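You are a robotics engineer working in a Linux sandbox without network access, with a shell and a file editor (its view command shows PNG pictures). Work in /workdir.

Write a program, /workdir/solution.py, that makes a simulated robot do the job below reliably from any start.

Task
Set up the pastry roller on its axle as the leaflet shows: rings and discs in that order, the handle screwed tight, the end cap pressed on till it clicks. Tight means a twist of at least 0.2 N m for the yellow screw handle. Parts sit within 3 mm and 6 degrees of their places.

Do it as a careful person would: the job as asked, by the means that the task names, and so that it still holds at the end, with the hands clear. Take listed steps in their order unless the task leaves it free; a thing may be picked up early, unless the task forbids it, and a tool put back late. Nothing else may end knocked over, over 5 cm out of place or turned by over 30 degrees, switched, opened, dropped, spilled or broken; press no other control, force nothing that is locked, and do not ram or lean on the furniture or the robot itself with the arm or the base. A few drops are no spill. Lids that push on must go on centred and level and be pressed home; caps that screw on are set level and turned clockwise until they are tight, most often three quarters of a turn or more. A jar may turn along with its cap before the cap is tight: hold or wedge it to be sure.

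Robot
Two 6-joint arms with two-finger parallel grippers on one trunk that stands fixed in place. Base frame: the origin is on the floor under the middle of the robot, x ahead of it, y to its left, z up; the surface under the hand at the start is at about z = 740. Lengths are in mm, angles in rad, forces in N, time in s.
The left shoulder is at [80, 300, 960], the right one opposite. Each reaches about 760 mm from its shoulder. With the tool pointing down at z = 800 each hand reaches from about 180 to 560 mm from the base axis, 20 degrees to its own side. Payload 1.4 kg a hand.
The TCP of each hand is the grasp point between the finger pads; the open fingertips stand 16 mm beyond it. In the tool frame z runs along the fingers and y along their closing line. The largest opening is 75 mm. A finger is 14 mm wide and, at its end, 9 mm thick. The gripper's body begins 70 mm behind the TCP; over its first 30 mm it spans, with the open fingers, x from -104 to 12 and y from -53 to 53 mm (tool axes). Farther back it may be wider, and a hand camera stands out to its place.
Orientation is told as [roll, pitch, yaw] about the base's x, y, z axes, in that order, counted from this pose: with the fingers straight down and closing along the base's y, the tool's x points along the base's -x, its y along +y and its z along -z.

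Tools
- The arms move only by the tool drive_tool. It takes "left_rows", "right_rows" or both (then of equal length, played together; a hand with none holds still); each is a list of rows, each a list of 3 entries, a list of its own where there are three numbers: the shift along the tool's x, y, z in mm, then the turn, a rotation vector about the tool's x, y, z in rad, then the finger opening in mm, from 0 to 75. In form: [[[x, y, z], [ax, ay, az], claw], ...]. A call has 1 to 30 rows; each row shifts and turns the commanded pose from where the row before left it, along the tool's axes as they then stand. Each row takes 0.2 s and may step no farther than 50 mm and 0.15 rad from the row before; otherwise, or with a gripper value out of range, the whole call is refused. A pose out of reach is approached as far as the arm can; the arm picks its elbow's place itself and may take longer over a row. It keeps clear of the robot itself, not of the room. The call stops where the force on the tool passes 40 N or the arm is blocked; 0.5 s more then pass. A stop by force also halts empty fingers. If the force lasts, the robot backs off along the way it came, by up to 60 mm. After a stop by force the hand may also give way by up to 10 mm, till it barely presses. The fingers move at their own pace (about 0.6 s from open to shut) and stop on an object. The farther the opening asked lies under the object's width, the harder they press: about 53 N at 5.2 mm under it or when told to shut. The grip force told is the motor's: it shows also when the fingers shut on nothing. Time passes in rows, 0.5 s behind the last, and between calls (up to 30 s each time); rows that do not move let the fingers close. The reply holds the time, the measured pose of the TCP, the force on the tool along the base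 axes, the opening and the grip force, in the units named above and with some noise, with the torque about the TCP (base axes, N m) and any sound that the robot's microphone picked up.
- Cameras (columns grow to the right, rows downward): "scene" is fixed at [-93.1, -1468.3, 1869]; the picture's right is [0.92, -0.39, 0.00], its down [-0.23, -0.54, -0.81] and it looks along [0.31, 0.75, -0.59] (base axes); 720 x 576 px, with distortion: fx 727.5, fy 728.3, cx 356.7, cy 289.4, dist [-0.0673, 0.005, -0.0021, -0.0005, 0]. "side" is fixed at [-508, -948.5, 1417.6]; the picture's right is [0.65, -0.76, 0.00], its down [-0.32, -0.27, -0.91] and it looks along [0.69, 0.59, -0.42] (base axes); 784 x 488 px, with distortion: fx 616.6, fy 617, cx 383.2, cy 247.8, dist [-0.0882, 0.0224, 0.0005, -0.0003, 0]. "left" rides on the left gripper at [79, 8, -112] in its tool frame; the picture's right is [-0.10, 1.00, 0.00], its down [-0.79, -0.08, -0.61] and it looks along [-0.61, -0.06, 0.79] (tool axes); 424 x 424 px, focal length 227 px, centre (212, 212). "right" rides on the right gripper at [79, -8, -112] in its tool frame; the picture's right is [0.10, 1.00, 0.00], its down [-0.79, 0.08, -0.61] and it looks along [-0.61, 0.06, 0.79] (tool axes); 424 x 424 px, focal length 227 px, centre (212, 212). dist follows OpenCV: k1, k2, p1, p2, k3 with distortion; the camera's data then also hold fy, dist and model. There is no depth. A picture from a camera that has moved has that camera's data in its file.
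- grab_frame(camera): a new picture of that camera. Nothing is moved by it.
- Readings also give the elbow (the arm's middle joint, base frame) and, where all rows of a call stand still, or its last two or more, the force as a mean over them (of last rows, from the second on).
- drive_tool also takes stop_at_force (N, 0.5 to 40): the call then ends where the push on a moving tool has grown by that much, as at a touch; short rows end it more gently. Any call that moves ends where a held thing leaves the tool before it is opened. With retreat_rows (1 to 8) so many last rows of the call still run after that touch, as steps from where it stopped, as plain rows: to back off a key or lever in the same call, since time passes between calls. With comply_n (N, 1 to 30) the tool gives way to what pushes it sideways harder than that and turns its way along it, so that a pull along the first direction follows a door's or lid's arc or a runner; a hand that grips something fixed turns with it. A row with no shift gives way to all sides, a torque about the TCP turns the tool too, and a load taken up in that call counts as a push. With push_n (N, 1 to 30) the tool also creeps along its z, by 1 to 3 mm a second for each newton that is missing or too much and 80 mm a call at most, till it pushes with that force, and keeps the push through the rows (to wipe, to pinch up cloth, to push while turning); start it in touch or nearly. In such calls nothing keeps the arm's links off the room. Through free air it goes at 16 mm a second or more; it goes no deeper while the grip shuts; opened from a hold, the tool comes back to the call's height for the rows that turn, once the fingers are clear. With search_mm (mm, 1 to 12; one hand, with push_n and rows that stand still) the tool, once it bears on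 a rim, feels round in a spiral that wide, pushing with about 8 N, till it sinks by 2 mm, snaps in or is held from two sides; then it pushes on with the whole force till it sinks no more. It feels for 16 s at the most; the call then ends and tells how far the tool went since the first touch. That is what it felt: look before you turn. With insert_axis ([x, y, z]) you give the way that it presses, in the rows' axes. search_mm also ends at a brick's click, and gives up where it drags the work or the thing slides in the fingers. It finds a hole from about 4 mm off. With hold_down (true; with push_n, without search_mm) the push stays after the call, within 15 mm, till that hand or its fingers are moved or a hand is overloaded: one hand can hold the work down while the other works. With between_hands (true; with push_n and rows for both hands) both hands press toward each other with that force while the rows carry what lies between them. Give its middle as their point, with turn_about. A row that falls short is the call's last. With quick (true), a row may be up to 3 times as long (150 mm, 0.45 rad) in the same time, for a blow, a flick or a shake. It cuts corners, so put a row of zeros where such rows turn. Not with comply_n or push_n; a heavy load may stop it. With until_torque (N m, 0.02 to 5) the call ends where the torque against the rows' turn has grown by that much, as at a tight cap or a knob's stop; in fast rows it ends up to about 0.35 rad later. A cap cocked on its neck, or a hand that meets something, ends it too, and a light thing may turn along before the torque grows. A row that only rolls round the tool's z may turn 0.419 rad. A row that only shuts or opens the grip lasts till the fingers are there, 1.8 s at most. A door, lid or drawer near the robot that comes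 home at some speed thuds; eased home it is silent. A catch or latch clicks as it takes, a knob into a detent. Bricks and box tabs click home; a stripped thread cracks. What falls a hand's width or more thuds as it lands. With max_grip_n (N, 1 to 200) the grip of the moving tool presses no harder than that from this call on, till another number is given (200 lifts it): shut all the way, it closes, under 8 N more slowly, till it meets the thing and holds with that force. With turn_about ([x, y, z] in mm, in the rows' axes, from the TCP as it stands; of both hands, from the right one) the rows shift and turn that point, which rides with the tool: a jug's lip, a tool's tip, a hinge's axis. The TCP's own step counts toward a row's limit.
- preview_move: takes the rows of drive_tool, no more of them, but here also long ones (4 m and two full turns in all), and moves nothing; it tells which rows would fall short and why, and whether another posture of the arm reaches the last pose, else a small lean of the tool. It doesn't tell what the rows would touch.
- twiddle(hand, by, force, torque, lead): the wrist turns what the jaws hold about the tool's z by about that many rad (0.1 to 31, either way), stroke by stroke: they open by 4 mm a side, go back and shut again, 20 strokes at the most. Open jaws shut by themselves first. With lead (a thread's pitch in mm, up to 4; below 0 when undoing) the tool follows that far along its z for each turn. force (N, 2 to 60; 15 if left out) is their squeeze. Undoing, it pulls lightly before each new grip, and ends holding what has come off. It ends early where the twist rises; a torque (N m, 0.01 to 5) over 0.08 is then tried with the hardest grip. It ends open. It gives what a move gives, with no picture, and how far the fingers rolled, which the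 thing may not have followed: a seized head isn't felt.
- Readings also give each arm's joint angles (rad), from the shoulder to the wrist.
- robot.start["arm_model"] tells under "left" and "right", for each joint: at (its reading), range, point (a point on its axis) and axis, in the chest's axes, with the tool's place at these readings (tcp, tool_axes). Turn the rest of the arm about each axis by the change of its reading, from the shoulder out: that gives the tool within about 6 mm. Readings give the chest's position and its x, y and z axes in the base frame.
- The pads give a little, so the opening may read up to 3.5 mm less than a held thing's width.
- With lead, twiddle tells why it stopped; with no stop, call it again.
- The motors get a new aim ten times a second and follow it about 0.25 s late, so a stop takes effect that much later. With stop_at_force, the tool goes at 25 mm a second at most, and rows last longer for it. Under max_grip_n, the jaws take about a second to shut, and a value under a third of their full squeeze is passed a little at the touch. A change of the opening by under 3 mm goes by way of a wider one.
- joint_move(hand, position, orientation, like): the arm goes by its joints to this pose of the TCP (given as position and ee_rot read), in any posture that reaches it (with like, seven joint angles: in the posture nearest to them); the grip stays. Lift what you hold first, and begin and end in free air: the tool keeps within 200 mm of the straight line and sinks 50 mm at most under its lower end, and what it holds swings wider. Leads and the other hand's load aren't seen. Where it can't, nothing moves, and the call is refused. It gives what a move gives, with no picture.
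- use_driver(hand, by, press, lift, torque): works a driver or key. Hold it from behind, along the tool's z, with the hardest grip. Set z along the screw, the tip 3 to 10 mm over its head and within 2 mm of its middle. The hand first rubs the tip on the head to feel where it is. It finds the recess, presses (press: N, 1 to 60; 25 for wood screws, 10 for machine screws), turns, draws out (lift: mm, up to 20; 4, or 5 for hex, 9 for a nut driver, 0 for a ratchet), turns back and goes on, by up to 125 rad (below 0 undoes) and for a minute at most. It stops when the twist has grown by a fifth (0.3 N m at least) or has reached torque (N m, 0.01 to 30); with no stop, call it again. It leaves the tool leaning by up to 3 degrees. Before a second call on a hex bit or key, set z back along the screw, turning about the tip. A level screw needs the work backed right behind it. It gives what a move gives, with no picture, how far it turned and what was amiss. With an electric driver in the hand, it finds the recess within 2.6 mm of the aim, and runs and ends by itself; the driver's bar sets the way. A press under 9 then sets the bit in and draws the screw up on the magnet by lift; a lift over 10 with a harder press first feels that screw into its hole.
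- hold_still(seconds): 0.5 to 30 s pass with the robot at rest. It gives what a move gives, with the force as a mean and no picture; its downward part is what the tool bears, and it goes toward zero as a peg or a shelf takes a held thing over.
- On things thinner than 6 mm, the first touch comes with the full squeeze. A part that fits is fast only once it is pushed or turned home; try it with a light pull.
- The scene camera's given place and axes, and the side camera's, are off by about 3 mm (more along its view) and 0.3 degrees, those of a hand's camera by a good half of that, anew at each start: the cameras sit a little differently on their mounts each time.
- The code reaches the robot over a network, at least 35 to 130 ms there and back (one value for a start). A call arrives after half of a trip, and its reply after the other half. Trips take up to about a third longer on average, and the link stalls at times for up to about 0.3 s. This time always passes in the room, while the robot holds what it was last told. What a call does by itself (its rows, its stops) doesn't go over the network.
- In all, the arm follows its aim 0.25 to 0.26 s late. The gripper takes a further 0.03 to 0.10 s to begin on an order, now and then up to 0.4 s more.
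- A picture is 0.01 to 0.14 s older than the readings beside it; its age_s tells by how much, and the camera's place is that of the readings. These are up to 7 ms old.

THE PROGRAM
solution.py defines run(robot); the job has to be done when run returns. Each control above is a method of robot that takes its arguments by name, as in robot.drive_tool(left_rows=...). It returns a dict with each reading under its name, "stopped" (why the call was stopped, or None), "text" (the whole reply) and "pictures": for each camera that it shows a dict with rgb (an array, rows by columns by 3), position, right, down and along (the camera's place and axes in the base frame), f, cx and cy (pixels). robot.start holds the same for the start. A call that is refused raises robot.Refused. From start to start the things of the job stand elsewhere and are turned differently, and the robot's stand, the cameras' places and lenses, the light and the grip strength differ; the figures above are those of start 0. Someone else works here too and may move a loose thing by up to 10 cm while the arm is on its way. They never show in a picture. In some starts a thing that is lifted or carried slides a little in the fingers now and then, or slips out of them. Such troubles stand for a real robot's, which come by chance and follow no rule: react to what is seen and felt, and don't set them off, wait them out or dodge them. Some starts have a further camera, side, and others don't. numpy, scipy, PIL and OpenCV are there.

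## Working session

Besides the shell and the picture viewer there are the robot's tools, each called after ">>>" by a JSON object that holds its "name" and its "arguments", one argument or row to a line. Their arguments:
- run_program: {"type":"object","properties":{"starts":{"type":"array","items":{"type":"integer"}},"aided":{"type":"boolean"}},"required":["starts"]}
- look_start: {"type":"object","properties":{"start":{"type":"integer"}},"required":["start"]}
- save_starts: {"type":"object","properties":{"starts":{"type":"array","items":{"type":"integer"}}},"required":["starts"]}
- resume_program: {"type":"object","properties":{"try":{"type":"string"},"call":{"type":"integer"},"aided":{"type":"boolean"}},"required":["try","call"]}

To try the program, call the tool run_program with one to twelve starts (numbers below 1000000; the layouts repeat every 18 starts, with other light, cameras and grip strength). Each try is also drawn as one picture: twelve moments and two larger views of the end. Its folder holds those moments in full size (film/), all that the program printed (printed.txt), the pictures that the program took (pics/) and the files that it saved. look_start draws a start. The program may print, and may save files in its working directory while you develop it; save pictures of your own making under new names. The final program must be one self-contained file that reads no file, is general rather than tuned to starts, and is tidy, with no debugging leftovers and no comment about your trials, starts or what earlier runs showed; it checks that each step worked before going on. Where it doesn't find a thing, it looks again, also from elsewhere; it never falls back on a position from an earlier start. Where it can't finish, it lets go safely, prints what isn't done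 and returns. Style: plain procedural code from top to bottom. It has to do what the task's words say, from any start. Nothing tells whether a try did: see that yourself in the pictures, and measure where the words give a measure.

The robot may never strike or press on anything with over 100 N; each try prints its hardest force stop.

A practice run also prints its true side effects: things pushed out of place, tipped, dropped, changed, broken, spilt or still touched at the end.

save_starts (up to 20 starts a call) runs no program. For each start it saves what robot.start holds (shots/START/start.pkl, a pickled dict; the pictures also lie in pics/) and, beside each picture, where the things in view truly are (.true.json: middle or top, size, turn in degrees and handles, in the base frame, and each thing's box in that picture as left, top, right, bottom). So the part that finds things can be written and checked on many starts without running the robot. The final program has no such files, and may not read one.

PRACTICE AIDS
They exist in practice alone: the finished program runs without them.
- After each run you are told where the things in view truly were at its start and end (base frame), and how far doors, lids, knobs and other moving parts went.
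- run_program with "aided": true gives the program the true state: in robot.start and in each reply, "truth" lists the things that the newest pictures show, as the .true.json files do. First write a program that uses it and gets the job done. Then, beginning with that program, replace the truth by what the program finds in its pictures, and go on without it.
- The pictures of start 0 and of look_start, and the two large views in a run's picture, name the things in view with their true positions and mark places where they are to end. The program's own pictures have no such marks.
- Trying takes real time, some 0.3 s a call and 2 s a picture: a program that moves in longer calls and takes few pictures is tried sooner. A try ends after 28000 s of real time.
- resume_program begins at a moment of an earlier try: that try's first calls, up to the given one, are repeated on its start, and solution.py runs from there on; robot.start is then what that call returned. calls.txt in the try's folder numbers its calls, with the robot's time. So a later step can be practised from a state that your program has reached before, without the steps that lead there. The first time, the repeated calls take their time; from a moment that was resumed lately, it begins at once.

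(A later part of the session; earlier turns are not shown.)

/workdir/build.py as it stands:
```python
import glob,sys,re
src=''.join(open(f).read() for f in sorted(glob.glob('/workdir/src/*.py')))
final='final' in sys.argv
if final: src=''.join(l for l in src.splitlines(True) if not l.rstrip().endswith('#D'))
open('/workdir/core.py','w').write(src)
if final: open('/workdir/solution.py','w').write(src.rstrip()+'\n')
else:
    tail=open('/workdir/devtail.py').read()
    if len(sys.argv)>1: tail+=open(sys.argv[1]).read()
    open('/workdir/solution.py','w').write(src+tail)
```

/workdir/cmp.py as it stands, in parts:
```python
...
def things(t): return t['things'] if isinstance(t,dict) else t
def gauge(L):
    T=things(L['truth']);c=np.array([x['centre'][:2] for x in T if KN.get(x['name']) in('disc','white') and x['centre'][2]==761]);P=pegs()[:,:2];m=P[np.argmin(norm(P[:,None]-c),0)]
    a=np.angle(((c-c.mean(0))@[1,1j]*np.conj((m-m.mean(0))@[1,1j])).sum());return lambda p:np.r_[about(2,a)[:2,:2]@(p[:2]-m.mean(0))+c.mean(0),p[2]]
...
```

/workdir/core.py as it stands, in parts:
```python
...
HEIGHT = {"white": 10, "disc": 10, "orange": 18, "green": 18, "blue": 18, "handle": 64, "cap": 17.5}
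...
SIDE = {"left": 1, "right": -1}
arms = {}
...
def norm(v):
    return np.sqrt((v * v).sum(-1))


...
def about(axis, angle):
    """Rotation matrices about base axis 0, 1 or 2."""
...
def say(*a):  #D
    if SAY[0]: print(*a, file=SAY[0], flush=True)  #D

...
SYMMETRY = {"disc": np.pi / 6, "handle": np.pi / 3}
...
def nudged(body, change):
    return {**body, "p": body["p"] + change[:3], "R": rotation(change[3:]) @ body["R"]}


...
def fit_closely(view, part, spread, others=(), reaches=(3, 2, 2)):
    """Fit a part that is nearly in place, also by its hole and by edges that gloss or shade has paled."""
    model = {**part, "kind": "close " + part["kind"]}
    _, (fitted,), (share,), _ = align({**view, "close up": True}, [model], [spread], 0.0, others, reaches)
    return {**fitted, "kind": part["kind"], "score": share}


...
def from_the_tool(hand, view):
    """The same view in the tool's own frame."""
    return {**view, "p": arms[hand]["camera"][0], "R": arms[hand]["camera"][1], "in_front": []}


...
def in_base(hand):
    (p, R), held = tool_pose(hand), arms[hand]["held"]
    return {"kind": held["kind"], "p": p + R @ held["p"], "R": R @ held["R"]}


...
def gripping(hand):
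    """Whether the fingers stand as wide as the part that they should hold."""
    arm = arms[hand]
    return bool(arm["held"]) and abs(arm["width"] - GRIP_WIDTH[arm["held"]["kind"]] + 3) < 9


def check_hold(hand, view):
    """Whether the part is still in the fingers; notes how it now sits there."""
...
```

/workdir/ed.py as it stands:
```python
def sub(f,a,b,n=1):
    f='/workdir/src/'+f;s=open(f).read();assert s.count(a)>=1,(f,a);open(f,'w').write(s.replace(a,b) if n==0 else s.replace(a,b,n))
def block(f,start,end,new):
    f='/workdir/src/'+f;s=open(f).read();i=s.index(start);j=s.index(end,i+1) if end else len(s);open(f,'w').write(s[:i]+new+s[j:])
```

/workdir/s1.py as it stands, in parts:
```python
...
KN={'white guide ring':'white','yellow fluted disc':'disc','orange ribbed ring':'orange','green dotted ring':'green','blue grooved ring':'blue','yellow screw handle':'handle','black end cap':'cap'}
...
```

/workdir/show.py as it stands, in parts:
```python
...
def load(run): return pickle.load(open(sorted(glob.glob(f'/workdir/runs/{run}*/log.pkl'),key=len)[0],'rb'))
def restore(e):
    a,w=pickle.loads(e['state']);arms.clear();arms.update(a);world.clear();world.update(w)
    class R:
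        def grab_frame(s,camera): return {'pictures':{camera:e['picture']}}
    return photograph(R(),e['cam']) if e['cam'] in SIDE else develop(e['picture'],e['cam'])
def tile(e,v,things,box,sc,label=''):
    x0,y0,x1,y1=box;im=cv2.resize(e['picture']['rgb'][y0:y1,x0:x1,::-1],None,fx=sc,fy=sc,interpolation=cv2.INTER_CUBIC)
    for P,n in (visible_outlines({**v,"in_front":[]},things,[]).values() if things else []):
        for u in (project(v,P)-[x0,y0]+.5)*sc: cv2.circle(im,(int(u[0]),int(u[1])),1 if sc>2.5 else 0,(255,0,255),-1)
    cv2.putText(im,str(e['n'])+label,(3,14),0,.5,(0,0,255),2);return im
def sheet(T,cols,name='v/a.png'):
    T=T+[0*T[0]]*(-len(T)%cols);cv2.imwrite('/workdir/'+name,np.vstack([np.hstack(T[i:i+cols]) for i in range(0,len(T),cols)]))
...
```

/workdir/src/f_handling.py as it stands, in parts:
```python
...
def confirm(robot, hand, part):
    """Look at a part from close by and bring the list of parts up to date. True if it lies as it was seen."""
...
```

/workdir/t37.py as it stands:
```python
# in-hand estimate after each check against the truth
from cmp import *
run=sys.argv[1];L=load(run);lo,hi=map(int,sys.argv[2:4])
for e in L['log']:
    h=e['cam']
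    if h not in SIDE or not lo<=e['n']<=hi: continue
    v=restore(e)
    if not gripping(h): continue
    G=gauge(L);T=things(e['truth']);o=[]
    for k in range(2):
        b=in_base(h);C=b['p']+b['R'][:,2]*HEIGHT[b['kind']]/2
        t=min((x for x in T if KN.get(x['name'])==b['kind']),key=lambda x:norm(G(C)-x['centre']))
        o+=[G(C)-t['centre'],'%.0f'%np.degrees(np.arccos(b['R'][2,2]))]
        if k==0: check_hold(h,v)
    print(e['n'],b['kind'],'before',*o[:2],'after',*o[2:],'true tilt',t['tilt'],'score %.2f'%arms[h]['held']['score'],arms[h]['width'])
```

```bash
cd /workdir && cat src/g_screwing.py src/h_job.py devtail.py cmp.py ev.py lg.sh
```

```text
def swing(robot, hand, place, R, step=0.11, **options):
    """Turn the hand about the upright axis through a place, until it has these tool axes."""
    turn = rotation_vector(R @ tool_pose(hand)[1].T)[2]
    axes = about(2, np.linspace(-turn, 0, int(abs(turn) / step) + 2)[1:]) @ R
    return trace(robot, hand, place - axes @ arms[hand]["held"]["p"], axes, **options)


def twist_borne(robot, hand, place):
    """The torque that the gripped handle sets against a small, steady clockwise turn of the hand's aim."""
    axes = about(2, -np.minimum(0.025 * np.arange(1, 8), 0.1)) @ tool_pose(hand)[1]
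    trace(robot, hand, place - axes @ arms[hand]["held"]["p"], axes, push=0)
    torque = arms[hand]["torque"][2]
    relax(robot, hand)
    return torque


def regrip(robot, hand, place, R):
    """Let go of the handle on the thread, turn back to these tool axes and take hold again. True if it is held."""
    for attempt in range(3):
        relax(robot, hand)
        set_claw(robot, hand, open_for("handle"))
        swing(robot, hand, place, R)
        if attempt:
            take_bearing(hand, photograph(robot, hand))
        settle(robot, hand, place - R @ arms[hand]["held"]["p"], R, across=1.2, upright=2.5)
        set_claw(robot, hand, 0)
        if gripping(hand):
            return True
    return False


def screw_on(robot, hand, p, R):
    """Start the held handle on the thread, then turn it stroke by stroke until it is tight."""
    arm, tip = arms[hand], entry_of("handle")
    _, first, last = widest_stroke(hand, arm["held"])
    stroke = np.pi / 3 if first is None else first - last
    ahead = about(2, -stroke) @ R
    sink(robot, hand, p - 8 * UP, R, (2, 4))
    place = np.r_[tip[:2], in_base(hand)["p"][2]]
    cocked = not swing(robot, hand, place, ahead, push=4, until_torque=0.4)
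    friction = [arm["torque"][2]]
    say("  thread", cocked, in_base(hand)["p"] - tip, arm["force"], arm["torque"])  #D
    if cocked or not check_hold(hand, photograph(robot, hand)) or in_base(hand)["p"][2] > tip[2] - 3.5:
        swing(robot, hand, place, about(2, 0.1) @ R, push=0)
        return False
    place = next_seat() + 4 * UP
    arm["held"]["p"] = PAD - GRIP_HEIGHT["handle"] * arm["held"]["R"][:, 2]
    for _ in range(int(10 * 2 * np.pi / stroke)):
        if not regrip(robot, hand, place, R):
            break
        for _ in range(4):
            if swing(robot, hand, place, ahead, push=4, until_torque=0.3):
                friction.append(arm["torque"][2])
                say("  stroke", len(friction), in_base(hand)["p"] - place, arm["force"], arm["torque"], arm["width"])  #D
                break
            twist = twist_borne(robot, hand, place) - np.median(friction)
            say("  twist", twist, np.median(friction))  #D
            if twist > TIGHT:
                return True
    let_go(robot, hand)
    raise Unfinished("the screw handle does not get tight")


def press_on(robot, hand, p, R):
    """Set the held cap on the handle's spigot and press harder and harder until it clicks."""
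    world["heard"] = ""
    if not sink(robot, hand, p - 7 * UP, R, (2, 4)):
        return False
    seat = np.r_[p[:2], tool_pose(hand)[0][2]]
    for force in (10, 15, 20, 25, 30):
        trace(robot, hand, np.array([seat] * 5), np.array([R] * 5), push=force)
        say("  press", force, tool_pose(hand)[0] - p, arms[hand]["force"], world["heard"])  #D
        clicked = "snap" in world["heard"] or "click" in world["heard"]
        if clicked:
            break
    trace(robot, hand, np.array([seat] * 3), np.array([R] * 3), push=0)
    return clicked


def put_on(robot, hand):
    """Take the held part to the axle and fit it. Where that fails the hand backs off, still holding what it has."""
    kind = arms[hand]["held"]["kind"]
    merit, yaw = onto_axle(hand, arms[hand]["held"])
    pose = line_up(robot, hand, entry_of(kind), yaw) if merit > -50 else None
    if pose is None:
        return False
    if {"handle": screw_on, "cap": press_on}.get(kind, slide_on)(robot, hand, *pose):
        return True
    glide(robot, hand, pose[0] + 22 * UP, pose[1], step=6, push=0)
    return False


def seat_of(kind):
    return next_seat() - SPIGOT * UP * (kind == "cap")


def on_the_axle(view, kind):
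    """The best fit of a part of this kind on the axle, anywhere from its seat up to where it enters."""
    seat, fits = seat_of(kind), []
    for rise in np.arange(0, entry_of(kind)[2] - seat[2] + 3, 4):
        part, share = fit_thing(view, new_thing(kind, seat + rise * UP), [1, 1, 2, 0.02, 0.02, 0.1], fixtures(), (3, 2))
        part = fit_closely(view, part, [1, 1, 1, 0.02, 0.02, 0.1], fixtures())
        fits.append({**part, "score": min(part["score"], share + 0.3), "level": False})
        if fits[0]["score"] > 0.75:
            break
    best = max(fits, key=lambda fit: fit["score"])
    say("  on axle", kind, best["p"] - seat, best["R"][:, 2], "%.2f" % best["score"], len(fits))  #D
    return best


def check_seat(robot, hand, kind, view):
    """Whether a part has reached its seat, by up to three views. One that hangs at the tip counts as loose again."""
    fits, views = [], [view] if view else []
    for attempt in range(3):
        if len(views) <= len(fits):
            view = look_at(robot, hand, seat_of(kind), 190, 300, [view["q"] for view in views])
            views += [view] if view else []
        fits += [on_the_axle(view, kind) for view in views[len(fits):]]
        if fits and fits[-1]["score"] > 0.55 and fits[-1]["p"][2] < seat_of(kind)[2] + 3:
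            world["stack"].append({**fits[-1], "p": seat_of(kind), "R": swing_to(UP, fits[-1]["R"][:, 2]) @ fits[-1]["R"]})
            world["wanted"].remove(kind)
            return True
    best = max(fits, key=lambda fit: fit["score"], default={"score": 0})
    if best["score"] > 0.7:
        if kind == "handle" or best["p"][2] < entry_of(kind)[2] - 25:
            raise Unfinished(f"the {NAMES[kind]} is stuck short of its seat")
        world["parts"].append(best)
    return False


def mount(robot, kind):
    """Put the next part on the roller and see that it sits in its place."""
    for _ in range(6):
        hand = fetch(robot, kind)
        if put_on(robot, hand):
            let_go(robot, hand)
            if check_seat(robot, hand, kind, photograph(robot, hand)):
                return
        else:
            put_aside(robot, hand)
            if kind in ORDER and is_missing(kind) and check_seat(robot, hand, kind, None):
                return
    raise Unfinished(f"the {NAMES[kind]} does not go on")



# ---------------------------------------------------------------- the job

def survey(robot):
    """Find the board and the leaflet in the fixed cameras, then the axle and all parts with a hand's camera."""
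    world.clear()
    world.update({"parts": [], "stack": [], "wanted": ORDER + ["handle", "cap"], "moved": set(), "last seen": {},
                  "at work": None, "heard": "", "bare": np.zeros(TABLE_GRID.shape[:2], bool),
                  "fixed cameras": [name for name in robot.start["pictures"] if name not in SIDE]})
    for hand in SIDE:
        meet_arm(robot.start, hand)
    view = develop(robot.start["pictures"]["scene"], "scene")
    world["board"] = find_board(view)[1]
    world["leaflet"] = find_leaflet(view)[1]
    mark_bare(view)
    ready(robot, "right")
    for kind in HEIGHT:
        if is_missing(kind):
            search(robot, kind)
    for p in world["parts"]: say(p["kind"], p["p"], "%.2f" % p["score"], p["level"])  #D


def stand_back(robot):
    """Set down what a hand still holds and take both arms clear of the work."""
    for hand in SIDE:
        try:
            if arms[hand]["held"]:
                put_aside(robot, hand)
            if "from clutter" in world and not arms[hand]["held"]:
                park(robot, hand)
        except (Unfinished, robot.Refused) as trouble:
            print(f"The {hand} arm stays where it is: {trouble}.")


def run(robot):
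    try:
        survey(robot)
        for kind in ORDER + ["handle", "cap"]:
            _save("a_%d" % len(world["stack"]), robot)  #D
            mount(robot, kind)
        print("The roller is set up.")
    except (Unfinished, robot.Refused) as trouble:
        say(_tb.format_exc())  #D
        print(f"Not finished: {trouble}. Still to go on: {', '.join(NAMES[kind] for kind in world['wanted'])}.")
    stand_back(robot)


import pickle as _pk, time as _time, traceback as _tb
_LOG=[];_CALLS=[];_STD=['clock','chest position','chest axes','truth']+[h+'_'+k for h in SIDE for k in ('position','ee_rot','wrist_force','ft_torque','width','gripper_force','joint angles','elbow')]
class _Logged:
    def __init__(s,r): s.r=r;s.Refused=r.Refused;s.start=r.start;s.n=0
    def __getattr__(s,name):
        def call(**kw):
            r=getattr(s.r,name)(**kw);s.n+=1
            if name=='grab_frame':
                c=kw['camera'];say(' [%d] picture'%s.n,c)
                _LOG.append(dict(n=s.n,cam=c,picture=dict(r['pictures'][c]),truth=r.get('truth'),state=_pk.dumps((arms,world))))
            else:
                x=[l for l in r['text'].split('\n') if l and l.split(':')[0] not in _STD and 'joints allow' not in l and 'mean force' not in l]
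                if x or r['stopped']: say(' [%d] NOTE'%s.n,x or r['stopped'])
            s.last=r;_CALLS.append((s.n,name,kw,r['text']))
            return r
        return call
def _wrap(body):
    def run(robot):
        SAY[0]=open('say.txt','w');t=_time.time();r=_Logged(robot)
        try: body(r)
        except Exception: say(_tb.format_exc());print(_tb.format_exc()[-400:])
        finally:
            _pk.dump(dict(log=_LOG,calls=_CALLS,truth=robot.start.get('truth'),state=(arms,world)),open('log.pkl','wb'));say('calls',r.n,'real',_time.time()-t,'cpu',_time.process_time())
    return run
def _save(name,robot): _pk.dump((arms,world),open('%s.pkl'%name,'wb'));say('SAVED',name,'at call',robot.n)
def _load(name):
    a,w=_pk.load(open('/workdir/runs/%s.pkl'%name,'rb'));arms.clear();arms.update(a);world.clear();world.update({'heard':'',**w})
def _load_at(run,n):
    e=[e for e in _pk.load(open('/workdir/runs/%s/log.pkl'%run,'rb'))['log'] if e['n']==n][0]
    a,w=_pk.loads(e['state']);arms.clear();arms.update(a);world.clear();world.update(w)
if 'run' in globals(): run=_wrap(run)
from show import *
from s1 import KN
def things(t): return t['things'] if isinstance(t,dict) else t
def gauge(L):
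    T=things(L['truth']);c=np.array([x['centre'][:2] for x in T if KN.get(x['name']) in('disc','white') and x['centre'][2]==761]);P=pegs()[:,:2];m=P[np.argmin(norm(P[:,None]-c),0)]
    a=np.angle(((c-c.mean(0))@[1,1j]*np.conj((m-m.mean(0))@[1,1j])).sum());return lambda p:np.r_[about(2,a)[:2,:2]@(p[:2]-m.mean(0))+c.mean(0),p[2]]
if __name__=='__main__':
  L=load(sys.argv[1]);lo,hi=(int(a) for a in sys.argv[2:4])
  for e in L['log']:
    h=e['cam']
    if h not in SIDE or not lo<=e['n']<=hi: continue
    v=restore(e)
    if not arms[h]['held']: continue
    G=gauge(L);b=in_base(h);C=b['p']+b['R'][:,2]*HEIGHT[b['kind']]/2;T=things(e['truth'])
    t=min((x for x in T if KN.get(x['name'])==b['kind']),key=lambda x:norm(G(C)-x['centre']));A=[x['centre'] for x in things(L['truth']) if 'axle' in x['name']]
    print(e['n'],b['kind'],'est-true',G(C)-t['centre'],'tilt',t['tilt'],'true-axle',np.array(t['centre'])[:2]-A[0][:2] if A else '','est-axle',(C-world['axle']['p'])[:2],'z',t['centre'][2],'axle err',(G(world['axle']['p'])-A[0])[:2] if A else '')
# notable events in the logs of a run
import re,sys,glob,numpy as np
def vecs(l): return [np.array(x.split(),float) for x in re.findall(r'\[([-\d\.e\+ ]+)\]',l)]
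for f in sorted(glob.glob('/workdir/runs/%s*/say.txt'%sys.argv[1])):
    out=[];kind='';n=0;stir=0;fresh=False
    for l in open(f):
        m=re.match(r' \[(\d+)\]',l)
        if m: n=int(m.group(1))
        if l.startswith('PLAN'): kind=l.split()[1];out.append(kind[0]+('L' if 'left' in l else 'R' if 'right' in l else '-')+('*' if 'array' in l else ''))
        elif l.startswith('  grip'): fresh=True
        elif l.startswith('  hold'):
            v=vecs(l);sc=float(l.split(']')[-1].split()[1])
            if np.linalg.norm(v[1])>3 or np.linalg.norm(v[2])>.09 or sc<.6: out.append('<%d %s %.0fmm %.2frad %.2f>'%(n,'gripoff' if fresh else 'slid',np.linalg.norm(v[1]),np.linalg.norm(v[2]),sc))
            fresh=False
        elif l.startswith('  seen'):
            v=vecs(l);sc=float(l.split(']')[3].split()[0])
            if np.linalg.norm(v[1])>6 or sc<.7: out.append('<%d seen %.0fmm %.2f>'%(n,np.linalg.norm(v[1]),sc))
        elif l.startswith('  on axle'):
            v=vecs(l);sc=float(l.split(']')[2].split()[0])
            if np.linalg.norm(v[0])>2.6 or sc<.65: out.append('<%d axle %s %.2f>'%(n,v[0].round(0),sc))
        elif l.startswith('  stir'): out.append('s')
        elif l.startswith('  thread'): out.append('thr%.0f'%vecs(l)[0][2])
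        elif l.startswith('  twist'): out.append('T%.2f'%float(l.split()[1]))
        elif l.startswith('  press') and 'snap' in l: out.append('snap'+l.split()[1])
        elif 'SEARCH' in l: out.append('SEARCH-'+l.split()[1])
        elif l.startswith('DRAG'): out.append('DRAG')
        elif 'NO WAY' in l or 'no room' in l: out.append('<%d %s>'%(n,l.strip()[:7]))
        elif 'NOTE' in l and 'snap' not in l and 'torque grew' not in l: out.append('<%s>'%l.strip()[:130])
        elif l.startswith('calls'): out.append('| '+' '.join(x[:4] for x in l.split()))
    print(f.split('/')[-2],*out)
#!/bin/bash
# lg.sh run [from-pattern]
grep -v "NOTE \[.left_mean force[^']*., .right_mean force[^']*.\]$\|bearing\|refit\|travel\|\] picture\|axle?\|SAVED" runs/$1/say.txt | cut -c1-${2:-150} | sed 's/  */ /g' | awk '/settle/{n++;l=$0;next}{if(n)print " settle x" n substr(l,8);n=0;print}'
```

```bash
cd /workdir && ls runs && cat show.py && cat > t38.py <<'E'
# check_hold over whole runs: error of the in-hand estimate (base frame, vs truth) before and after; replays sequentially with own estimate
from cmp import *
import core
tot=[]
for run in sys.argv[1:]:
    L=load(run);prev=None;own=None
    for e in L['log']:
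        h=e['cam']
        if h not in SIDE or not e['truth']: continue
        v=restore(e)
        if not gripping(h): prev=None;continue
        held=arms[h]['held']
        if 'score' not in held: own=None
        elif own is not None and own['kind']==held['kind']: arms[h]['held']=own
        G=gauge(L);T=things(e['truth']);o=[];err=[]
        c=[x for x in T if KN.get(x['name'])==held['kind']]
        if not c: continue
        for k in range(2):
            b=in_base(h);C=b['p']+b['R'][:,2]*HEIGHT[b['kind']]/2
            t=min(c,key=lambda x:norm(G(C)-x['centre']))
            tl=np.degrees(np.arccos(b['R'][2,2]))
            o+=[G(C)-t['centre'],'%.0f'%tl];err+=[norm(G(C)-t['centre']),abs(tl-t['tilt'])]
            if k==0: check_hold(h,v)
        own=arms[h]['held'];tot.append(err)
        if err[2]>3 or err[3]>4.5 or err[0]>4.5 or err[1]>5: print(run,e['n'],b['kind'],'before',*o[:2],'after',*o[2:],'true tilt',t['tilt'],'score %.2f'%own['score'],arms[h]['width'])
tot=np.array(tot);print(len(tot),'median',np.median(tot,0),'90%',np.percentile(tot,90,axis=0),'max',tot.max(0))
E
time python3 t38.py 020_start35 020_start37 020_start38 020_start41 020_start43 020_start44
```

```text
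002_start1
003_start0
004_start0
004_start15
004_start8
005_start2
006_start0
007_start0
008_start0
008_start3
009_start3
010_start0
010_start1
010_start15
010_start3
011_start0
012_start0
013_start0
014_start0
015_start19
015_start20
015_start22
015_start25
015_start26
015_start27
016_start26
017_start19
018_start19
019_start19
020_start35
020_start37
020_start38
020_start41
020_start43
020_start44
# show.py run n1,n2,.. [x0,y0,x1,y1] [scale] [cols] [raw]
from core import *
import pickle,sys,glob
def load(run): return pickle.load(open(sorted(glob.glob(f'/workdir/runs/{run}*/log.pkl'),key=len)[0],'rb'))
def restore(e):
    a,w=pickle.loads(e['state']);arms.clear();arms.update(a);world.clear();world.update(w)
    class R:
        def grab_frame(s,camera): return {'pictures':{camera:e['picture']}}
    return photograph(R(),e['cam']) if e['cam'] in SIDE else develop(e['picture'],e['cam'])
def tile(e,v,things,box,sc,label=''):
    x0,y0,x1,y1=box;im=cv2.resize(e['picture']['rgb'][y0:y1,x0:x1,::-1],None,fx=sc,fy=sc,interpolation=cv2.INTER_CUBIC)
    for P,n in (visible_outlines({**v,"in_front":[]},things,[]).values() if things else []):
        for u in (project(v,P)-[x0,y0]+.5)*sc: cv2.circle(im,(int(u[0]),int(u[1])),1 if sc>2.5 else 0,(255,0,255),-1)
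    cv2.putText(im,str(e['n'])+label,(3,14),0,.5,(0,0,255),2);return im
def sheet(T,cols,name='v/a.png'):
    T=T+[0*T[0]]*(-len(T)%cols);cv2.imwrite('/workdir/'+name,np.vstack([np.hstack(T[i:i+cols]) for i in range(0,len(T),cols)]))
if __name__=='__main__':
    L=load(sys.argv[1]);ns=list(map(int,sys.argv[2].split(',')));a=sys.argv[3:]+[None]*4
    box=list(map(int,a[0].split(','))) if a[0] else [0,0,424,300];sc=float(a[1] or 1);T=[]
    for e in L['log']:
        if e['n'] in ns:
            v=restore(e);h=e['cam'];th=[world['board']]+fixtures()+world['parts']
            if h in SIDE and arms[h]['held']: th.append(in_base(h))
            T.append(tile(e,v,[] if a[3] else th,box,sc))
    sheet(T,int(a[2] or 3))
020_start35 112 orange before [-1.5  3.1  2.2] 0 after [-1.7  3.3  2.3] 1 true tilt 1 score 0.77 43.7
020_start35 146 orange before [-1.1  2.9  2. ] 1 after [-1.   2.9  1.7] 1 true tilt 1 score 0.80 46.4
020_start35 148 orange before [-2.3  2.9  2.6] 0 after [-2.3  2.9  2.6] 1 true tilt 1 score 0.76 46.4
020_start35 322 disc before [0.2 2.6 2.4] 0 after [0.2 2.6 2.4] 0 true tilt 0 score 0.93 51.6
020_start35 366 handle before [ 3.4 -2.6  1.1] 2 after [ 3.8 -3.2  2.4] 2 true tilt 2 score 0.90 22.9
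020_start35 586 cap before [2.  1.3 0.6] 0 after [2.5 1.2 1.7] 0 true tilt 0 score 0.88 26.6
020_start37 43 white before [-0.3 -0.4  2.7] 0 after [-0.7 -0.7  2.9] 0 true tilt 0 score 0.86 54.7
020_start37 67 disc before [-0.8 -1.   1.4] 1 after [-3.1  2.   1.4] 2 true tilt 1 score 0.76 49.5
020_start37 118 orange before [-1.7  1.7  1.3] 0 after [-2.3  2.2  1.5] 1 true tilt 0 score 0.73 45.5
020_start37 120 orange before [-2.5  2.9  3.2] 1 after [-2.7  2.9  3.2] 1 true tilt 0 score 0.74 45.5
020_start37 151 disc before [-1.   1.9  1.9] 1 after [-1.4  2.3  2.1] 1 true tilt 1 score 0.93 51.5
020_start37 183 green before [-7.   7.4  2.3] 12 after [-2.1  1.5  1.8] 13 true tilt 12 score 0.79 43.4
020_start37 214 disc before [-1.6  2.1  0.5] 0 after [-1.8  2.4  0.5] 1 true tilt 1 score 0.95 51.6
020_start37 216 disc before [-1.   3.1  1.2] 1 after [-1.1  3.3  1.3] 1 true tilt 0 score 0.94 51.6
020_start37 260 blue before [-0.6  1.7  2.2] 0 after [-0.7  1.9  2.3] 0 true tilt 1 score 0.79 44.5
020_start37 319 white before [-1.1  1.3  2.7] 0 after [-1.3  1.4  2.8] 0 true tilt 1 score 0.83 53.1
020_start37 596 cap before [ 1.9 -0.1  0.9] 1 after [ 1.9 -0.5  2.4] 1 true tilt 1 score 0.82 26.1
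020_start38 97 orange before [ 1.9 -0.  -5. ] 1 after [ 1.6  1.4 -1.8] 5 true tilt 2 score 0.90 46.5
020_start38 101 orange before [ 2.6  1.6 -1.4] 0 after [ 2.3  1.4 -1.4] 0 true tilt 3 score 0.89 46.5
020_start38 198 blue before [ 1.5 -0.7  0.1] 1 after [ 2.6  0.9 -3.6] 11 true tilt 1 score 0.82 44.6
020_start38 200 blue before [ 2.4  0.6 -2.4] 0 after [ 2.2  0.5 -2.5] 0 true tilt 10 score 0.76 44.4
020_start38 202 blue before [ 1.9  1.7 -2.7] 0 after [ 1.9  1.7 -2.7] 0 true tilt 10 score 0.78 44.4
020_start38 291 handle before [2.8 2.8 1.1] 0 after [3.9 3.4 0.2] 0 true tilt 1 score 0.91 22.9
020_start38 294 handle before [0.9 2.4 2.1] 0 after [1.2 2.3 2. ] 0 true tilt 0 score 0.89 22.9
020_start38 296 handle before [1.7 2.5 1.8] 1 after [2.  2.4 1.7] 1 true tilt 1 score 0.88 22.9
020_start38 326 handle before [1.3 2.3 1.2] 1 after [1.7 2.3 1. ] 1 true tilt 0 score 0.88 23.1
020_start38 328 handle before [2.1 3.3 1.8] 1 after [2.2 3.3 1.8] 1 true tilt 2 score 0.87 23.1
020_start38 574 cap before [1.  0.7 1.7] 0 after [ 1.2 -5.1  2.4] 4 true tilt 1 score 0.78 26.3
020_start38 577 cap before [-3.7 -1.8  2.3] 0 after [-3.7 -1.2  2.8] 2 true tilt 3 score 0.82 26.3
020_start38 579 cap before [-3.6 -2.   2.3] 0 after [-3.5 -1.9  2.3] 1 true tilt 3 score 0.82 26.3
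020_start38 589 cap before [-3.  -2.4  0.9] 0 after [-2.9 -2.3  0.9] 0 true tilt 3 score 0.87 26.3
020_start38 591 cap before [-2.5 -2.3  0.3] 0 after [-2.3 -2.4  0.3] 0 true tilt 2 score 0.87 26.3
020_start41 170 green before [-3.3  1.8  0.6] 0 after [-3.   1.4  0.6] 0 true tilt 2 score 0.84 43.2
020_start41 172 green before [-3.4  0.9  2.5] 1 after [-3.5  0.8  2.4] 1 true tilt 1 score 0.87 43.2
020_start41 216 blue before [-1.7  1.3  3.2] 1 after [-2.   1.4  3.3] 1 true tilt 0 score 0.89 46.5
020_start41 237 disc before [-2.1  0.2  2.2] 0 after [-2.3  0.3  2.2] 0 true tilt 0 score 0.81 49.4
020_start41 239 disc before [-1.   1.7  2.2] 1 after [-1.1  1.9  2.3] 1 true tilt 1 score 0.79 49.3
020_start41 260 white before [-2.4  1.9  0.6] 0 after [-1.9  1.6  2. ] 0 true tilt 0 score 0.97 54.5
020_start41 262 white before [-2.4  1.2  2.5] 1 after [-2.3  1.1  2.4] 0 true tilt 1 score 0.88 54.5
020_start41 264 white before [-1.9  1.6  3.1] 1 after [-1.9  1.6  3.2] 1 true tilt 1 score 0.83 54.5
020_start43 106 orange before [-1.2 -0.9  1.6] 0 after [-2.2 -1.5  1.9] 0 true tilt 1 score 0.88 45.9
020_start43 108 orange before [-2.4 -0.7  1.2] 0 after [-3.  -1.   1.3] 0 true tilt 2 score 0.89 45.9
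020_start44 35 white before [1.2 0.5 1.7] 1 after [-1.4 -2.2 -0.5] 23 true tilt 1 score 0.88 54.5
020_start44 37 white before [-0.1 -2.1 -3.2] 0 after [-0.3 -2.3 -3.5] 1 true tilt 23 score 0.71 54.5
020_start44 39 white before [-1.1 -0.8 -3.8] 0 after [-4.5 -3.3 -2.4] 20 true tilt 23 score 0.76 54.5
020_start44 49 white before [-1.8 -8.4 -2.4] 0 after [-0.9 -5.9 -4.9] 20 true tilt 4 score 0.84 54.5
020_start44 51 white before [-1.5 -2.9 -5.4] 0 after [-1.  -1.7 -6.8] 12 true tilt 23 score 0.71 54.5
020_start44 96 disc before [ 5.9  1.6 -0.5] 1 after [ 0.  -1.3  0.8] 2 true tilt 3 score 0.87 48.2
020_start44 98 disc before [ 0.2 -2.7  1.9] 1 after [-0.2 -2.6  1.8] 1 true tilt 2 score 0.88 48.2
020_start44 148 orange before [2.8 2.4 1.1] 2 after [0.9 2.2 3.6] 4 true tilt 2 score 0.83 43.4
020_start44 171 disc before [3.1 0.2 0.4] 0 after [3.  0.9 0.5] 0 true tilt 0 score 0.93 51.5
020_start44 175 disc before [2.7 0.2 1.9] 1 after [2.6 0.2 1.9] 1 true tilt 1 score 0.87 51.5
020_start44 206 green before [-2.5  5.1  0.1] 1 after [2.3 2.7 2. ] 2 true tilt 1 score 0.82 46.2
020_start44 208 green before [1.  3.2 0.9] 2 after [1.4 3.  1. ] 2 true tilt 6 score 0.84 46.2
020_start44 210 green before [2.2 2.6 2.8] 2 after [2.3 2.5 2.7] 2 true tilt 6 score 0.83 46.2
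020_start44 229 disc before [3.9 0.7 1.3] 0 after [3.3 0.7 1. ] 0 true tilt 0 score 0.92 49.2
020_start44 233 disc before [3.5 1.2 2.5] 1 after [3.5 1.2 2.6] 0 true tilt 1 score 0.89 49.2
020_start44 258 blue before [3.9 2.4 1.1] 0 after [3.6 2.9 1. ] 0 true tilt 0 score 0.88 44.4
020_start44 260 blue before [3.2 0.7 3.4] 1 after [3.  1.  3.5] 1 true tilt 1 score 0.80 44.4
020_start44 277 disc before [ 3.2 -0.3  0.5] 1 after [3.2 0.2 0.8] 1 true tilt 1 score 0.98 51.7
020_start44 279 disc before [3.7 2.5 2.5] 1 after [3.5 2.7 2.5] 1 true tilt 1 score 0.90 51.7
020_start44 281 disc before [2.9 1.4 4. ] 1 after [2.9 1.5 4.1] 0 true tilt 1 score 0.84 51.7
020_start44 298 white before [4.8 1.6 0.8] 1 after [4.1 1.2 1.9] 0 true tilt 1 score 0.72 51.3
020_start44 300 white before [4.5 1.4 2. ] 0 after [4.  1.8 2.3] 0 true tilt 1 score 0.73 51.3
020_start44 302 white before [3.1 1.3 2.8] 1 after [2.8 1.6 3. ] 1 true tilt 1 score 0.78 51.3
020_start44 331 white before [4.8 0.5 2.2] 1 after [4.1 0.4 2.6] 1 true tilt 1 score 0.68 51.1
020_start44 333 white before [ 3.5 -0.3  3.1] 0 after [3.2 0.  3.3] 1 true tilt 0 score 0.76 51.2
020_start44 335 white before [3.7 1.3 3.2] 1 after [3.5 1.4 3.3] 1 true tilt 1 score 0.75 51.2
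020_start44 352 white before [3.  1.4 0.9] 0 after [2.9 1.5 0.8] 0 true tilt 0 score 0.73 51.2
211 median [2.2 0.4 2.4 0.5] 90% [4.4 2.  4.4 2.6] max [10.4 23.   7.7 22.4]
real	0m27.925s
user	0m26.550s
sys	0m0.956s
```

```bash
cd /workdir && cat > t39.py <<'E'
# held part before/after check_hold drawn on the picture: t39.py run:n ...
from cmp import *
T=[]
for a in sys.argv[1:]:
    run,n=a.split(':');L=load(run);e=[e for e in L['log'] if e['n']==int(n)][0];v=restore(e);h=e['cam']
    box=[130,130,300,300]
    def close(b): return {**b,'kind':'close '+b['kind']}
    T.append(tile(e,v,[],box,3));T.append(tile(e,v,[close(in_base(h))],box,3,' before'));check_hold(h,v);T.append(tile(e,v,[close(in_base(h))],box,3,' after %.2f'%arms[h]['held']['score']))
sheet(T,3)
E
python3 t39.py 020_start38:198 020_start38:574 020_start44:35
```

```text
(no output)
```

View /workdir/v/a.png

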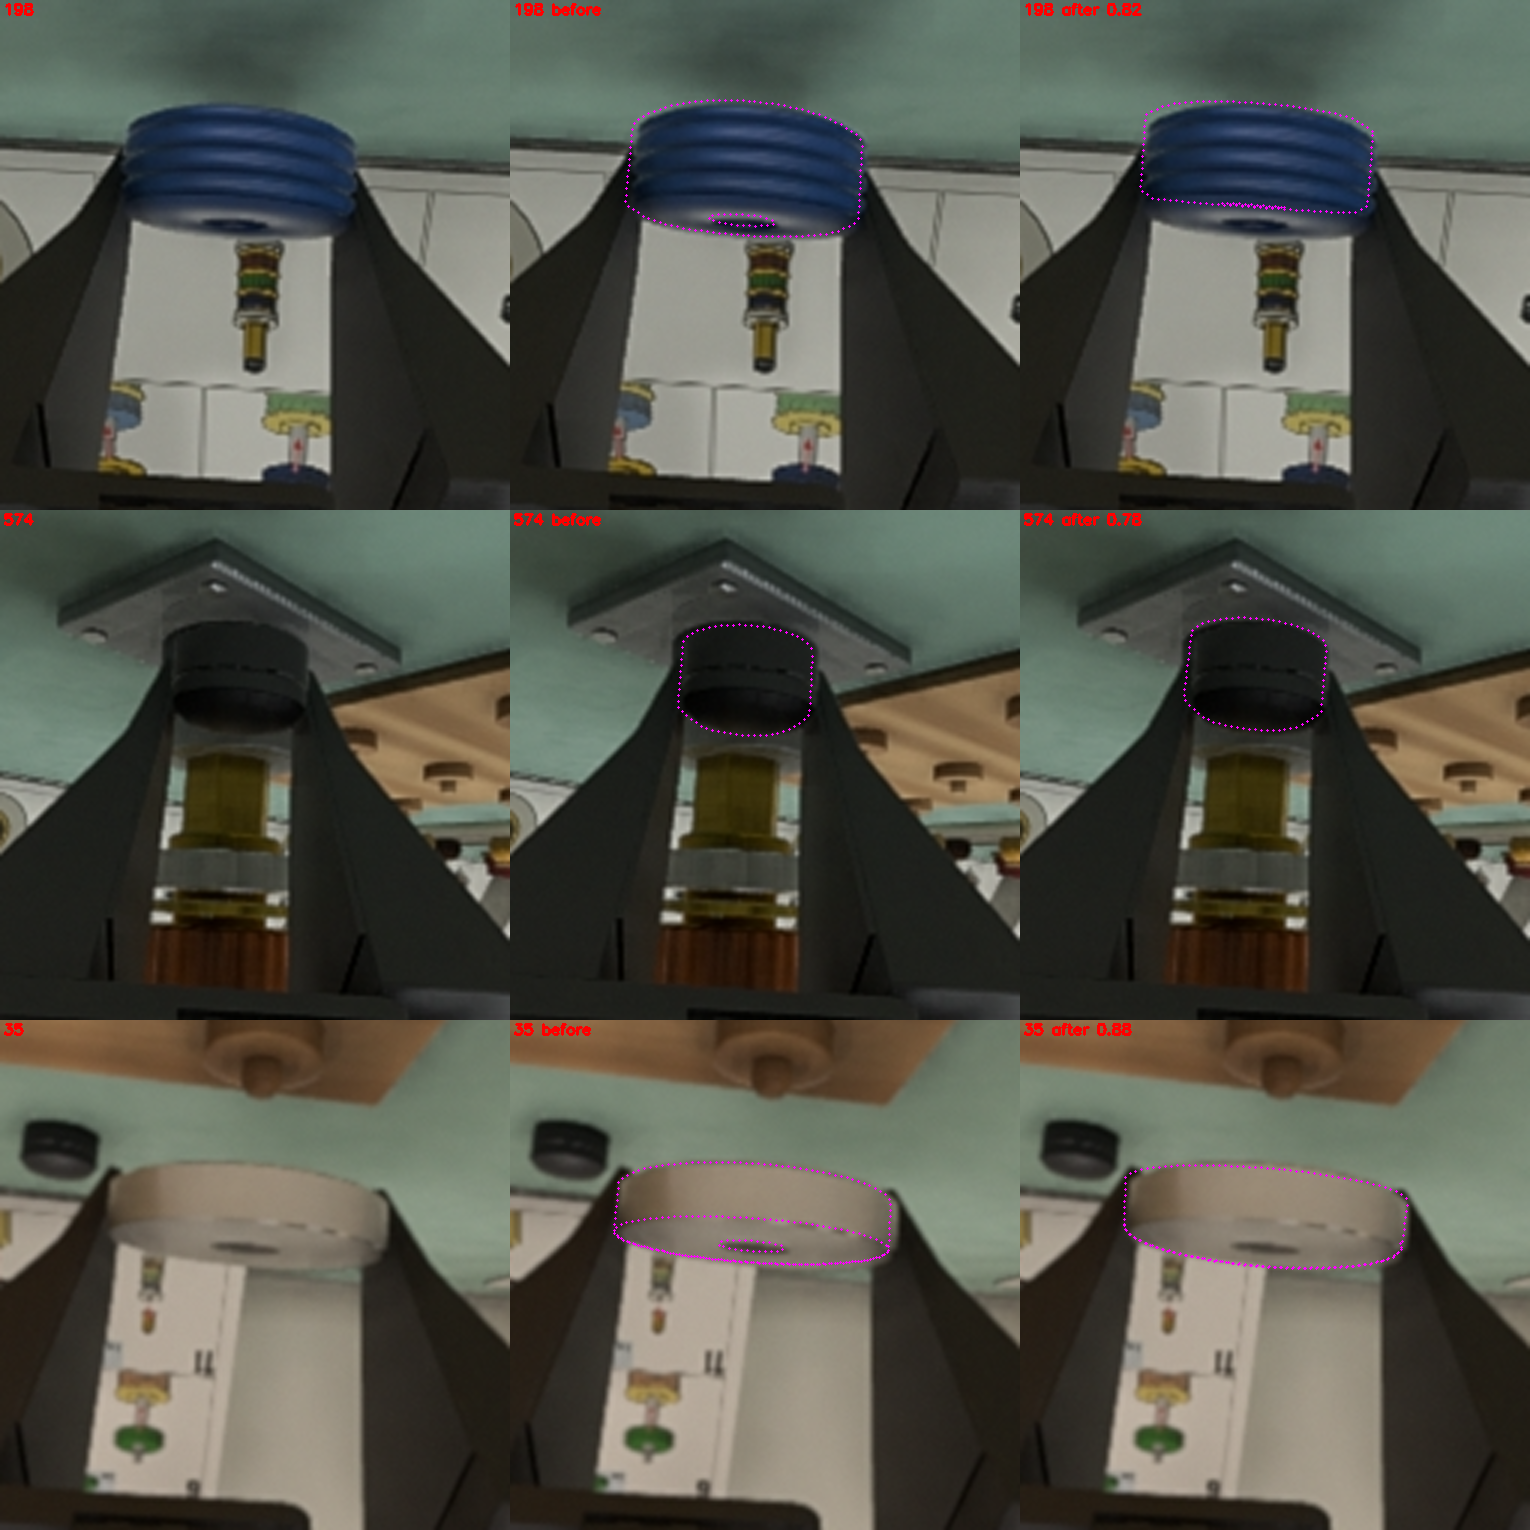

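```bash
cd /workdir && grep -h "" runs/015_start*/say.txt runs/016*/say.txt runs/020_*/say.txt | awk '/picture/{p=$1} /^  hold/{print p, $0}' | python3 -c "
import sys,re,numpy as np
n=0
for l in sys.stdin:
    v=[np.array(x.split(),float) for x in re.findall(r'\[([-\d\.e\+ ]+)\]',l)]
    k,b=map(float,l.split(']')[-1].split()[:2]);n+=1
    if b>k+.03: print(l.split()[0],v[2],v[3],k,b)
print(n)"
```

```text
[161] [ 0.16 -0.3   0.86] [-0.06 -0.    0.04] 0.79 0.88
[184] [ 4.27 -0.18 -0.92] [ 0.02  0.02 -0.01] 0.65 0.87
[234] [ 0.72 -0.17 -1.99] [-0.04  0.01  0.02] 0.83 0.91
[94] [-0.09  0.28  5.92] [-0.04  0.02  0.06] 0.81 0.89
[142] [ 1.18 -0.11 -2.7 ] [-0.06  0.01  0.04] 0.75 0.84
[279] [ 1.31 -1.02 10.33] [-0.07 -0.    0.09] 0.5 0.72
[281] [ 5.9   0.65 -4.52] [ 0.06  0.01 -0.08] 0.7 0.94
[153] [ 1.43  0.05 -2.61] [-0.06  0.    0.04] 0.8 0.89
[155] [-0.76 -0.2  -0.15] [ 0.04  0.01 -0.03] 0.78 0.89
[228] [ 2.33  0.08 -1.46] [ 0.   -0.02 -0.  ] 0.77 0.93
[313] [-3.85 -0.15  2.05] [ 0.01  0.   -0.01] 0.87 0.94
[64] [-3.85 -0.04  1.28] [ 0.01  0.01 -0.  ] 0.73 0.87
[141] [ 1.31  0.22 -1.71] [ 0.01  0.01 -0.01] 0.69 0.92
[319] [-0.15 -0.01 -1.98] [-0.01  0.01  0.  ] 0.87 0.94
[144] [ 0.14 -0.06 -2.28] [ 0.02  0.   -0.01] 0.77 0.88
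[216] [ 2.18 -0.28 -0.91] [-0.04  0.02  0.03] 0.85 0.91
[275] [-0.78  0.08  0.85] [ 0.02 -0.01 -0.01] 0.77 0.84
[67] [-2.57  0.32  3.09] [ 0.03 -0.01 -0.03] 0.65 0.76
[183] [-6.28  0.14  4.23] [-0.01 -0.01  0.01] 0.38 0.79
[97] [-2.6   1.5  -1.95] [-0.04 -0.02  0.05] 0.49 0.9
[151] [ 1.45  0.21 -1.36] [-0.04 -0.01  0.03] 0.73 0.81
[198] [2.13 0.22 2.87] [-0.11  0.01  0.13] 0.75 0.82
[291] [-0.   -0.06  1.49] [-0.  0.  0.] 0.83 0.91
[306] [-4.37 -1.06  5.78] [ 0.03  0.02 -0.03] 0.67 0.84
[324] [-1.33 -0.22  2.58] [ 0.01  0.   -0.01] 0.75 0.83
[574] [ 4.35 -0.15 -4.57] [-0.04 -0.03  0.04] 0.67 0.78
[58] [ 2.82  0.15 -2.15] [-0.   -0.02  0.  ] 0.82 0.88
[105] [ 3.52  0.01 -3.51] [ 0.01  0.02 -0.01] 0.7 0.76
[185] [ 1.09 -0.2   0.59] [-0.03  0.    0.03] 0.75 0.86
[203] [ 1.23 -0.13  0.67] [-0.05 -0.    0.03] 0.76 0.84
[35] [ 5.29  0.07 -2.67] [-0.22  0.01  0.32] 0.75 0.88
[39] [-0.55 -0.06 -3.03] [ 0.18 -0.02 -0.29] 0.68 0.76
[49] [1.02 0.05 2.16] [-0.18  0.01  0.29] 0.5 0.84
[51] [0.33 0.08 2.63] [ 0.1  -0.02 -0.18] 0.64 0.71
[96] [ 4.21  0.3  -5.19] [-0.    0.01  0.  ] 0.73 0.87
[148] [ 0.34 -0.69 -3.25] [-0.02  0.01  0.02] 0.76 0.83
[152] [ 0.39  0.12 -0.28] [-0.01 -0.01  0.01] 0.71 0.78
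[206] [-5.2  -0.09  1.54] [-0.02  0.    0.02] 0.46 0.82
395
```

```bash
cd /workdir && python3 - <<'E'
from ed import *
block('f_handling.py','def check_hold(','def confirm(','''def check_hold(hand, view):
    """Whether the part is still in the fingers; notes how it now sits there.

    The farther a fit has the part slide or tip, the better it must match the picture to be believed.
    """
    if not gripping(hand):
        return False
    held, view = arms[hand]["held"], from_the_tool(hand, view)
    best = fit_closely(view, held, [0.7, 0.5, 0.7, 0.01, 0.01, 0.05], (), (2, 2))
    merit = best["score"]
    kept = merit  #D
    shifts = [(0, 0, 0), (-4, 2, 0), (4, -2, 0), (3, 5, 0), (-3, -5, 0), (0, 0, 0.25), (0, 0, -0.25)]
    for enough, shifts in ((0.9, shifts), (0.75, 2 * np.array(shifts[1:] + [(4, 2, 0), (-4, -2, 0)]))):
        for x, z, lean in shifts if best["score"] < enough else []:
            for turn in (0, SYMMETRY[held["kind"]] / 2) if held["kind"] in SYMMETRY else (0,):
                guess = nudged({**held, "R": held["R"] @ about(2, turn)}, np.array([x, 0, z, 0, lean, 0]))
                slid = fit_closely(view, guess, [3, 0.7, 3, 0.02, 0.06, 0.1], (), (5, 3, 2, 2))
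                doubt = 0.05 + 0.008 * norm(slid["p"] - held["p"]) + 0.5 * norm((slid["R"] - held["R"])[:, 2])
                if slid["score"] - doubt > merit:
                    best, merit = slid, slid["score"] - doubt
    say("  hold", held["p"], best["p"] - held["p"], best["R"][:, 2] - held["R"][:, 2], "%.2f %.2f" % (kept, best["score"]), arms[hand]["width"])  #D
    arms[hand]["held"] = best
    return True


''')
E
python3 build.py && python3 t38.py 020_start35 020_start37 020_start38 020_start44 | cut -c1-130 | awk 'NR%1==0' | grep -v "start44 \(1[0-9][0-9]\|2[0-9][0-9]\|3[0-9][0-9]\)" ; python3 t37.py 015_start20 270 290
```

```text
020_start35 112 orange before [-1.5  3.1  2.2] 0 after [-1.7  3.3  2.3] 1 true tilt 1 score 0.77 43.7
020_start35 146 orange before [-1.1  2.9  2. ] 1 after [-1.   3.   1.7] 1 true tilt 1 score 0.81 46.4
020_start35 148 orange before [-2.3  3.   2.6] 1 after [-2.3  3.   2.6] 1 true tilt 1 score 0.78 46.4
020_start35 322 disc before [0.2 2.6 2.4] 0 after [0.2 2.6 2.4] 0 true tilt 0 score 0.93 51.6
020_start35 366 handle before [ 3.4 -2.6  1.1] 2 after [ 3.8 -3.2  2.4] 2 true tilt 2 score 0.90 22.9
020_start35 586 cap before [2.  1.3 0.6] 0 after [2.5 1.2 1.7] 0 true tilt 0 score 0.88 26.6
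020_start37 43 white before [-0.3 -0.4  2.7] 0 after [-0.7 -0.7  2.9] 0 true tilt 0 score 0.86 54.7
020_start37 70 disc before [-2.9 -0.6  2.3] 2 after [-2.4 -0.4  2.3] 2 true tilt 2 score 0.80 49.8
020_start37 118 orange before [-1.7  1.7  1.3] 0 after [-2.3  2.2  1.5] 1 true tilt 0 score 0.73 45.5
020_start37 120 orange before [-2.5  2.9  3.2] 1 after [-2.7  2.9  3.2] 1 true tilt 0 score 0.74 45.5
020_start37 151 disc before [-1.   1.9  1.9] 1 after [-1.4  2.3  2.1] 1 true tilt 1 score 0.93 51.5
020_start37 183 green before [-7.   7.4  2.3] 12 after [-2.5  1.9  2. ] 13 true tilt 12 score 0.81 43.4
020_start37 214 disc before [-1.6  2.1  0.5] 0 after [-1.8  2.4  0.5] 1 true tilt 1 score 0.95 51.6
020_start37 216 disc before [-1.   3.1  1.2] 1 after [-1.1  3.3  1.3] 1 true tilt 0 score 0.94 51.6
020_start37 260 blue before [-0.6  1.7  2.2] 0 after [-0.7  1.9  2.3] 0 true tilt 1 score 0.79 44.5
020_start37 319 white before [-1.1  1.3  2.7] 0 after [-1.3  1.4  2.8] 0 true tilt 1 score 0.83 53.1
020_start37 596 cap before [ 1.9 -0.1  0.9] 1 after [ 1.9 -0.5  2.4] 1 true tilt 1 score 0.82 26.1
020_start38 97 orange before [ 1.9 -0.  -5. ] 1 after [ 1.5  1.3 -1.8] 5 true tilt 2 score 0.90 46.5
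020_start38 291 handle before [2.8 2.8 1.1] 0 after [3.3 3.2 0.3] 1 true tilt 1 score 0.83 22.9
020_start38 294 handle before [0.2 2.6 2.3] 1 after [0.8 2.4 2.1] 1 true tilt 0 score 0.90 22.9
020_start38 296 handle before [1.3 2.6 1.9] 0 after [1.7 2.5 1.8] 1 true tilt 1 score 0.88 22.9
020_start38 324 handle before [0.4 2.3 1.5] 0 after [ 3.1 -0.   0.5] 0 true tilt 0 score 0.83 22.9
020_start38 326 handle before [2.3 2.  0.8] 1 after [2.4 2.1 0.8] 1 true tilt 0 score 0.84 23.1
020_start38 328 handle before [2.7 3.1 1.6] 1 after [2.7 3.1 1.6] 1 true tilt 2 score 0.85 23.1
020_start44 49 white before [-0.4 -4.5 -2. ] 2 after [-0.3 -4.2 -1.6] 3 true tilt 4 score 0.79 54.5
020_start44 51 white before [-1.3 -2.4 -1.8] 23 after [-1.3 -2.6 -2. ] 22 true tilt 23 score 0.76 54.5
020_start44 96 disc before [ 5.9  1.6 -0.5] 1 after [ 0.2 -1.2  0.8] 1 true tilt 3 score 0.86 48.2
166 median [2.  0.4 2.1 0.4] 90% [4.4 1.3 4.4 1.3] max [10.4  4.2  5.5  4.1]
277 handle before [ 3.5  0.  -0.5] 0 after [4.6 0.6 0.2] 0 true tilt 0 score 0.92 22.9
279 handle before [3.5 0.9 7. ] 0 after [ 3.3  0.8 -2.2] 0 true tilt 1 score 0.94 22.9
281 handle before [13.1 -2.8  3. ] 1 after [3.6 0.4 0.6] 5 true tilt 4 score 0.94 22.9
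290 handle before [-0.2  0.1 -1.7] 0 after [-0.2  0.2 -1.8] 1 true tilt 0 score 0.89 22.9
```

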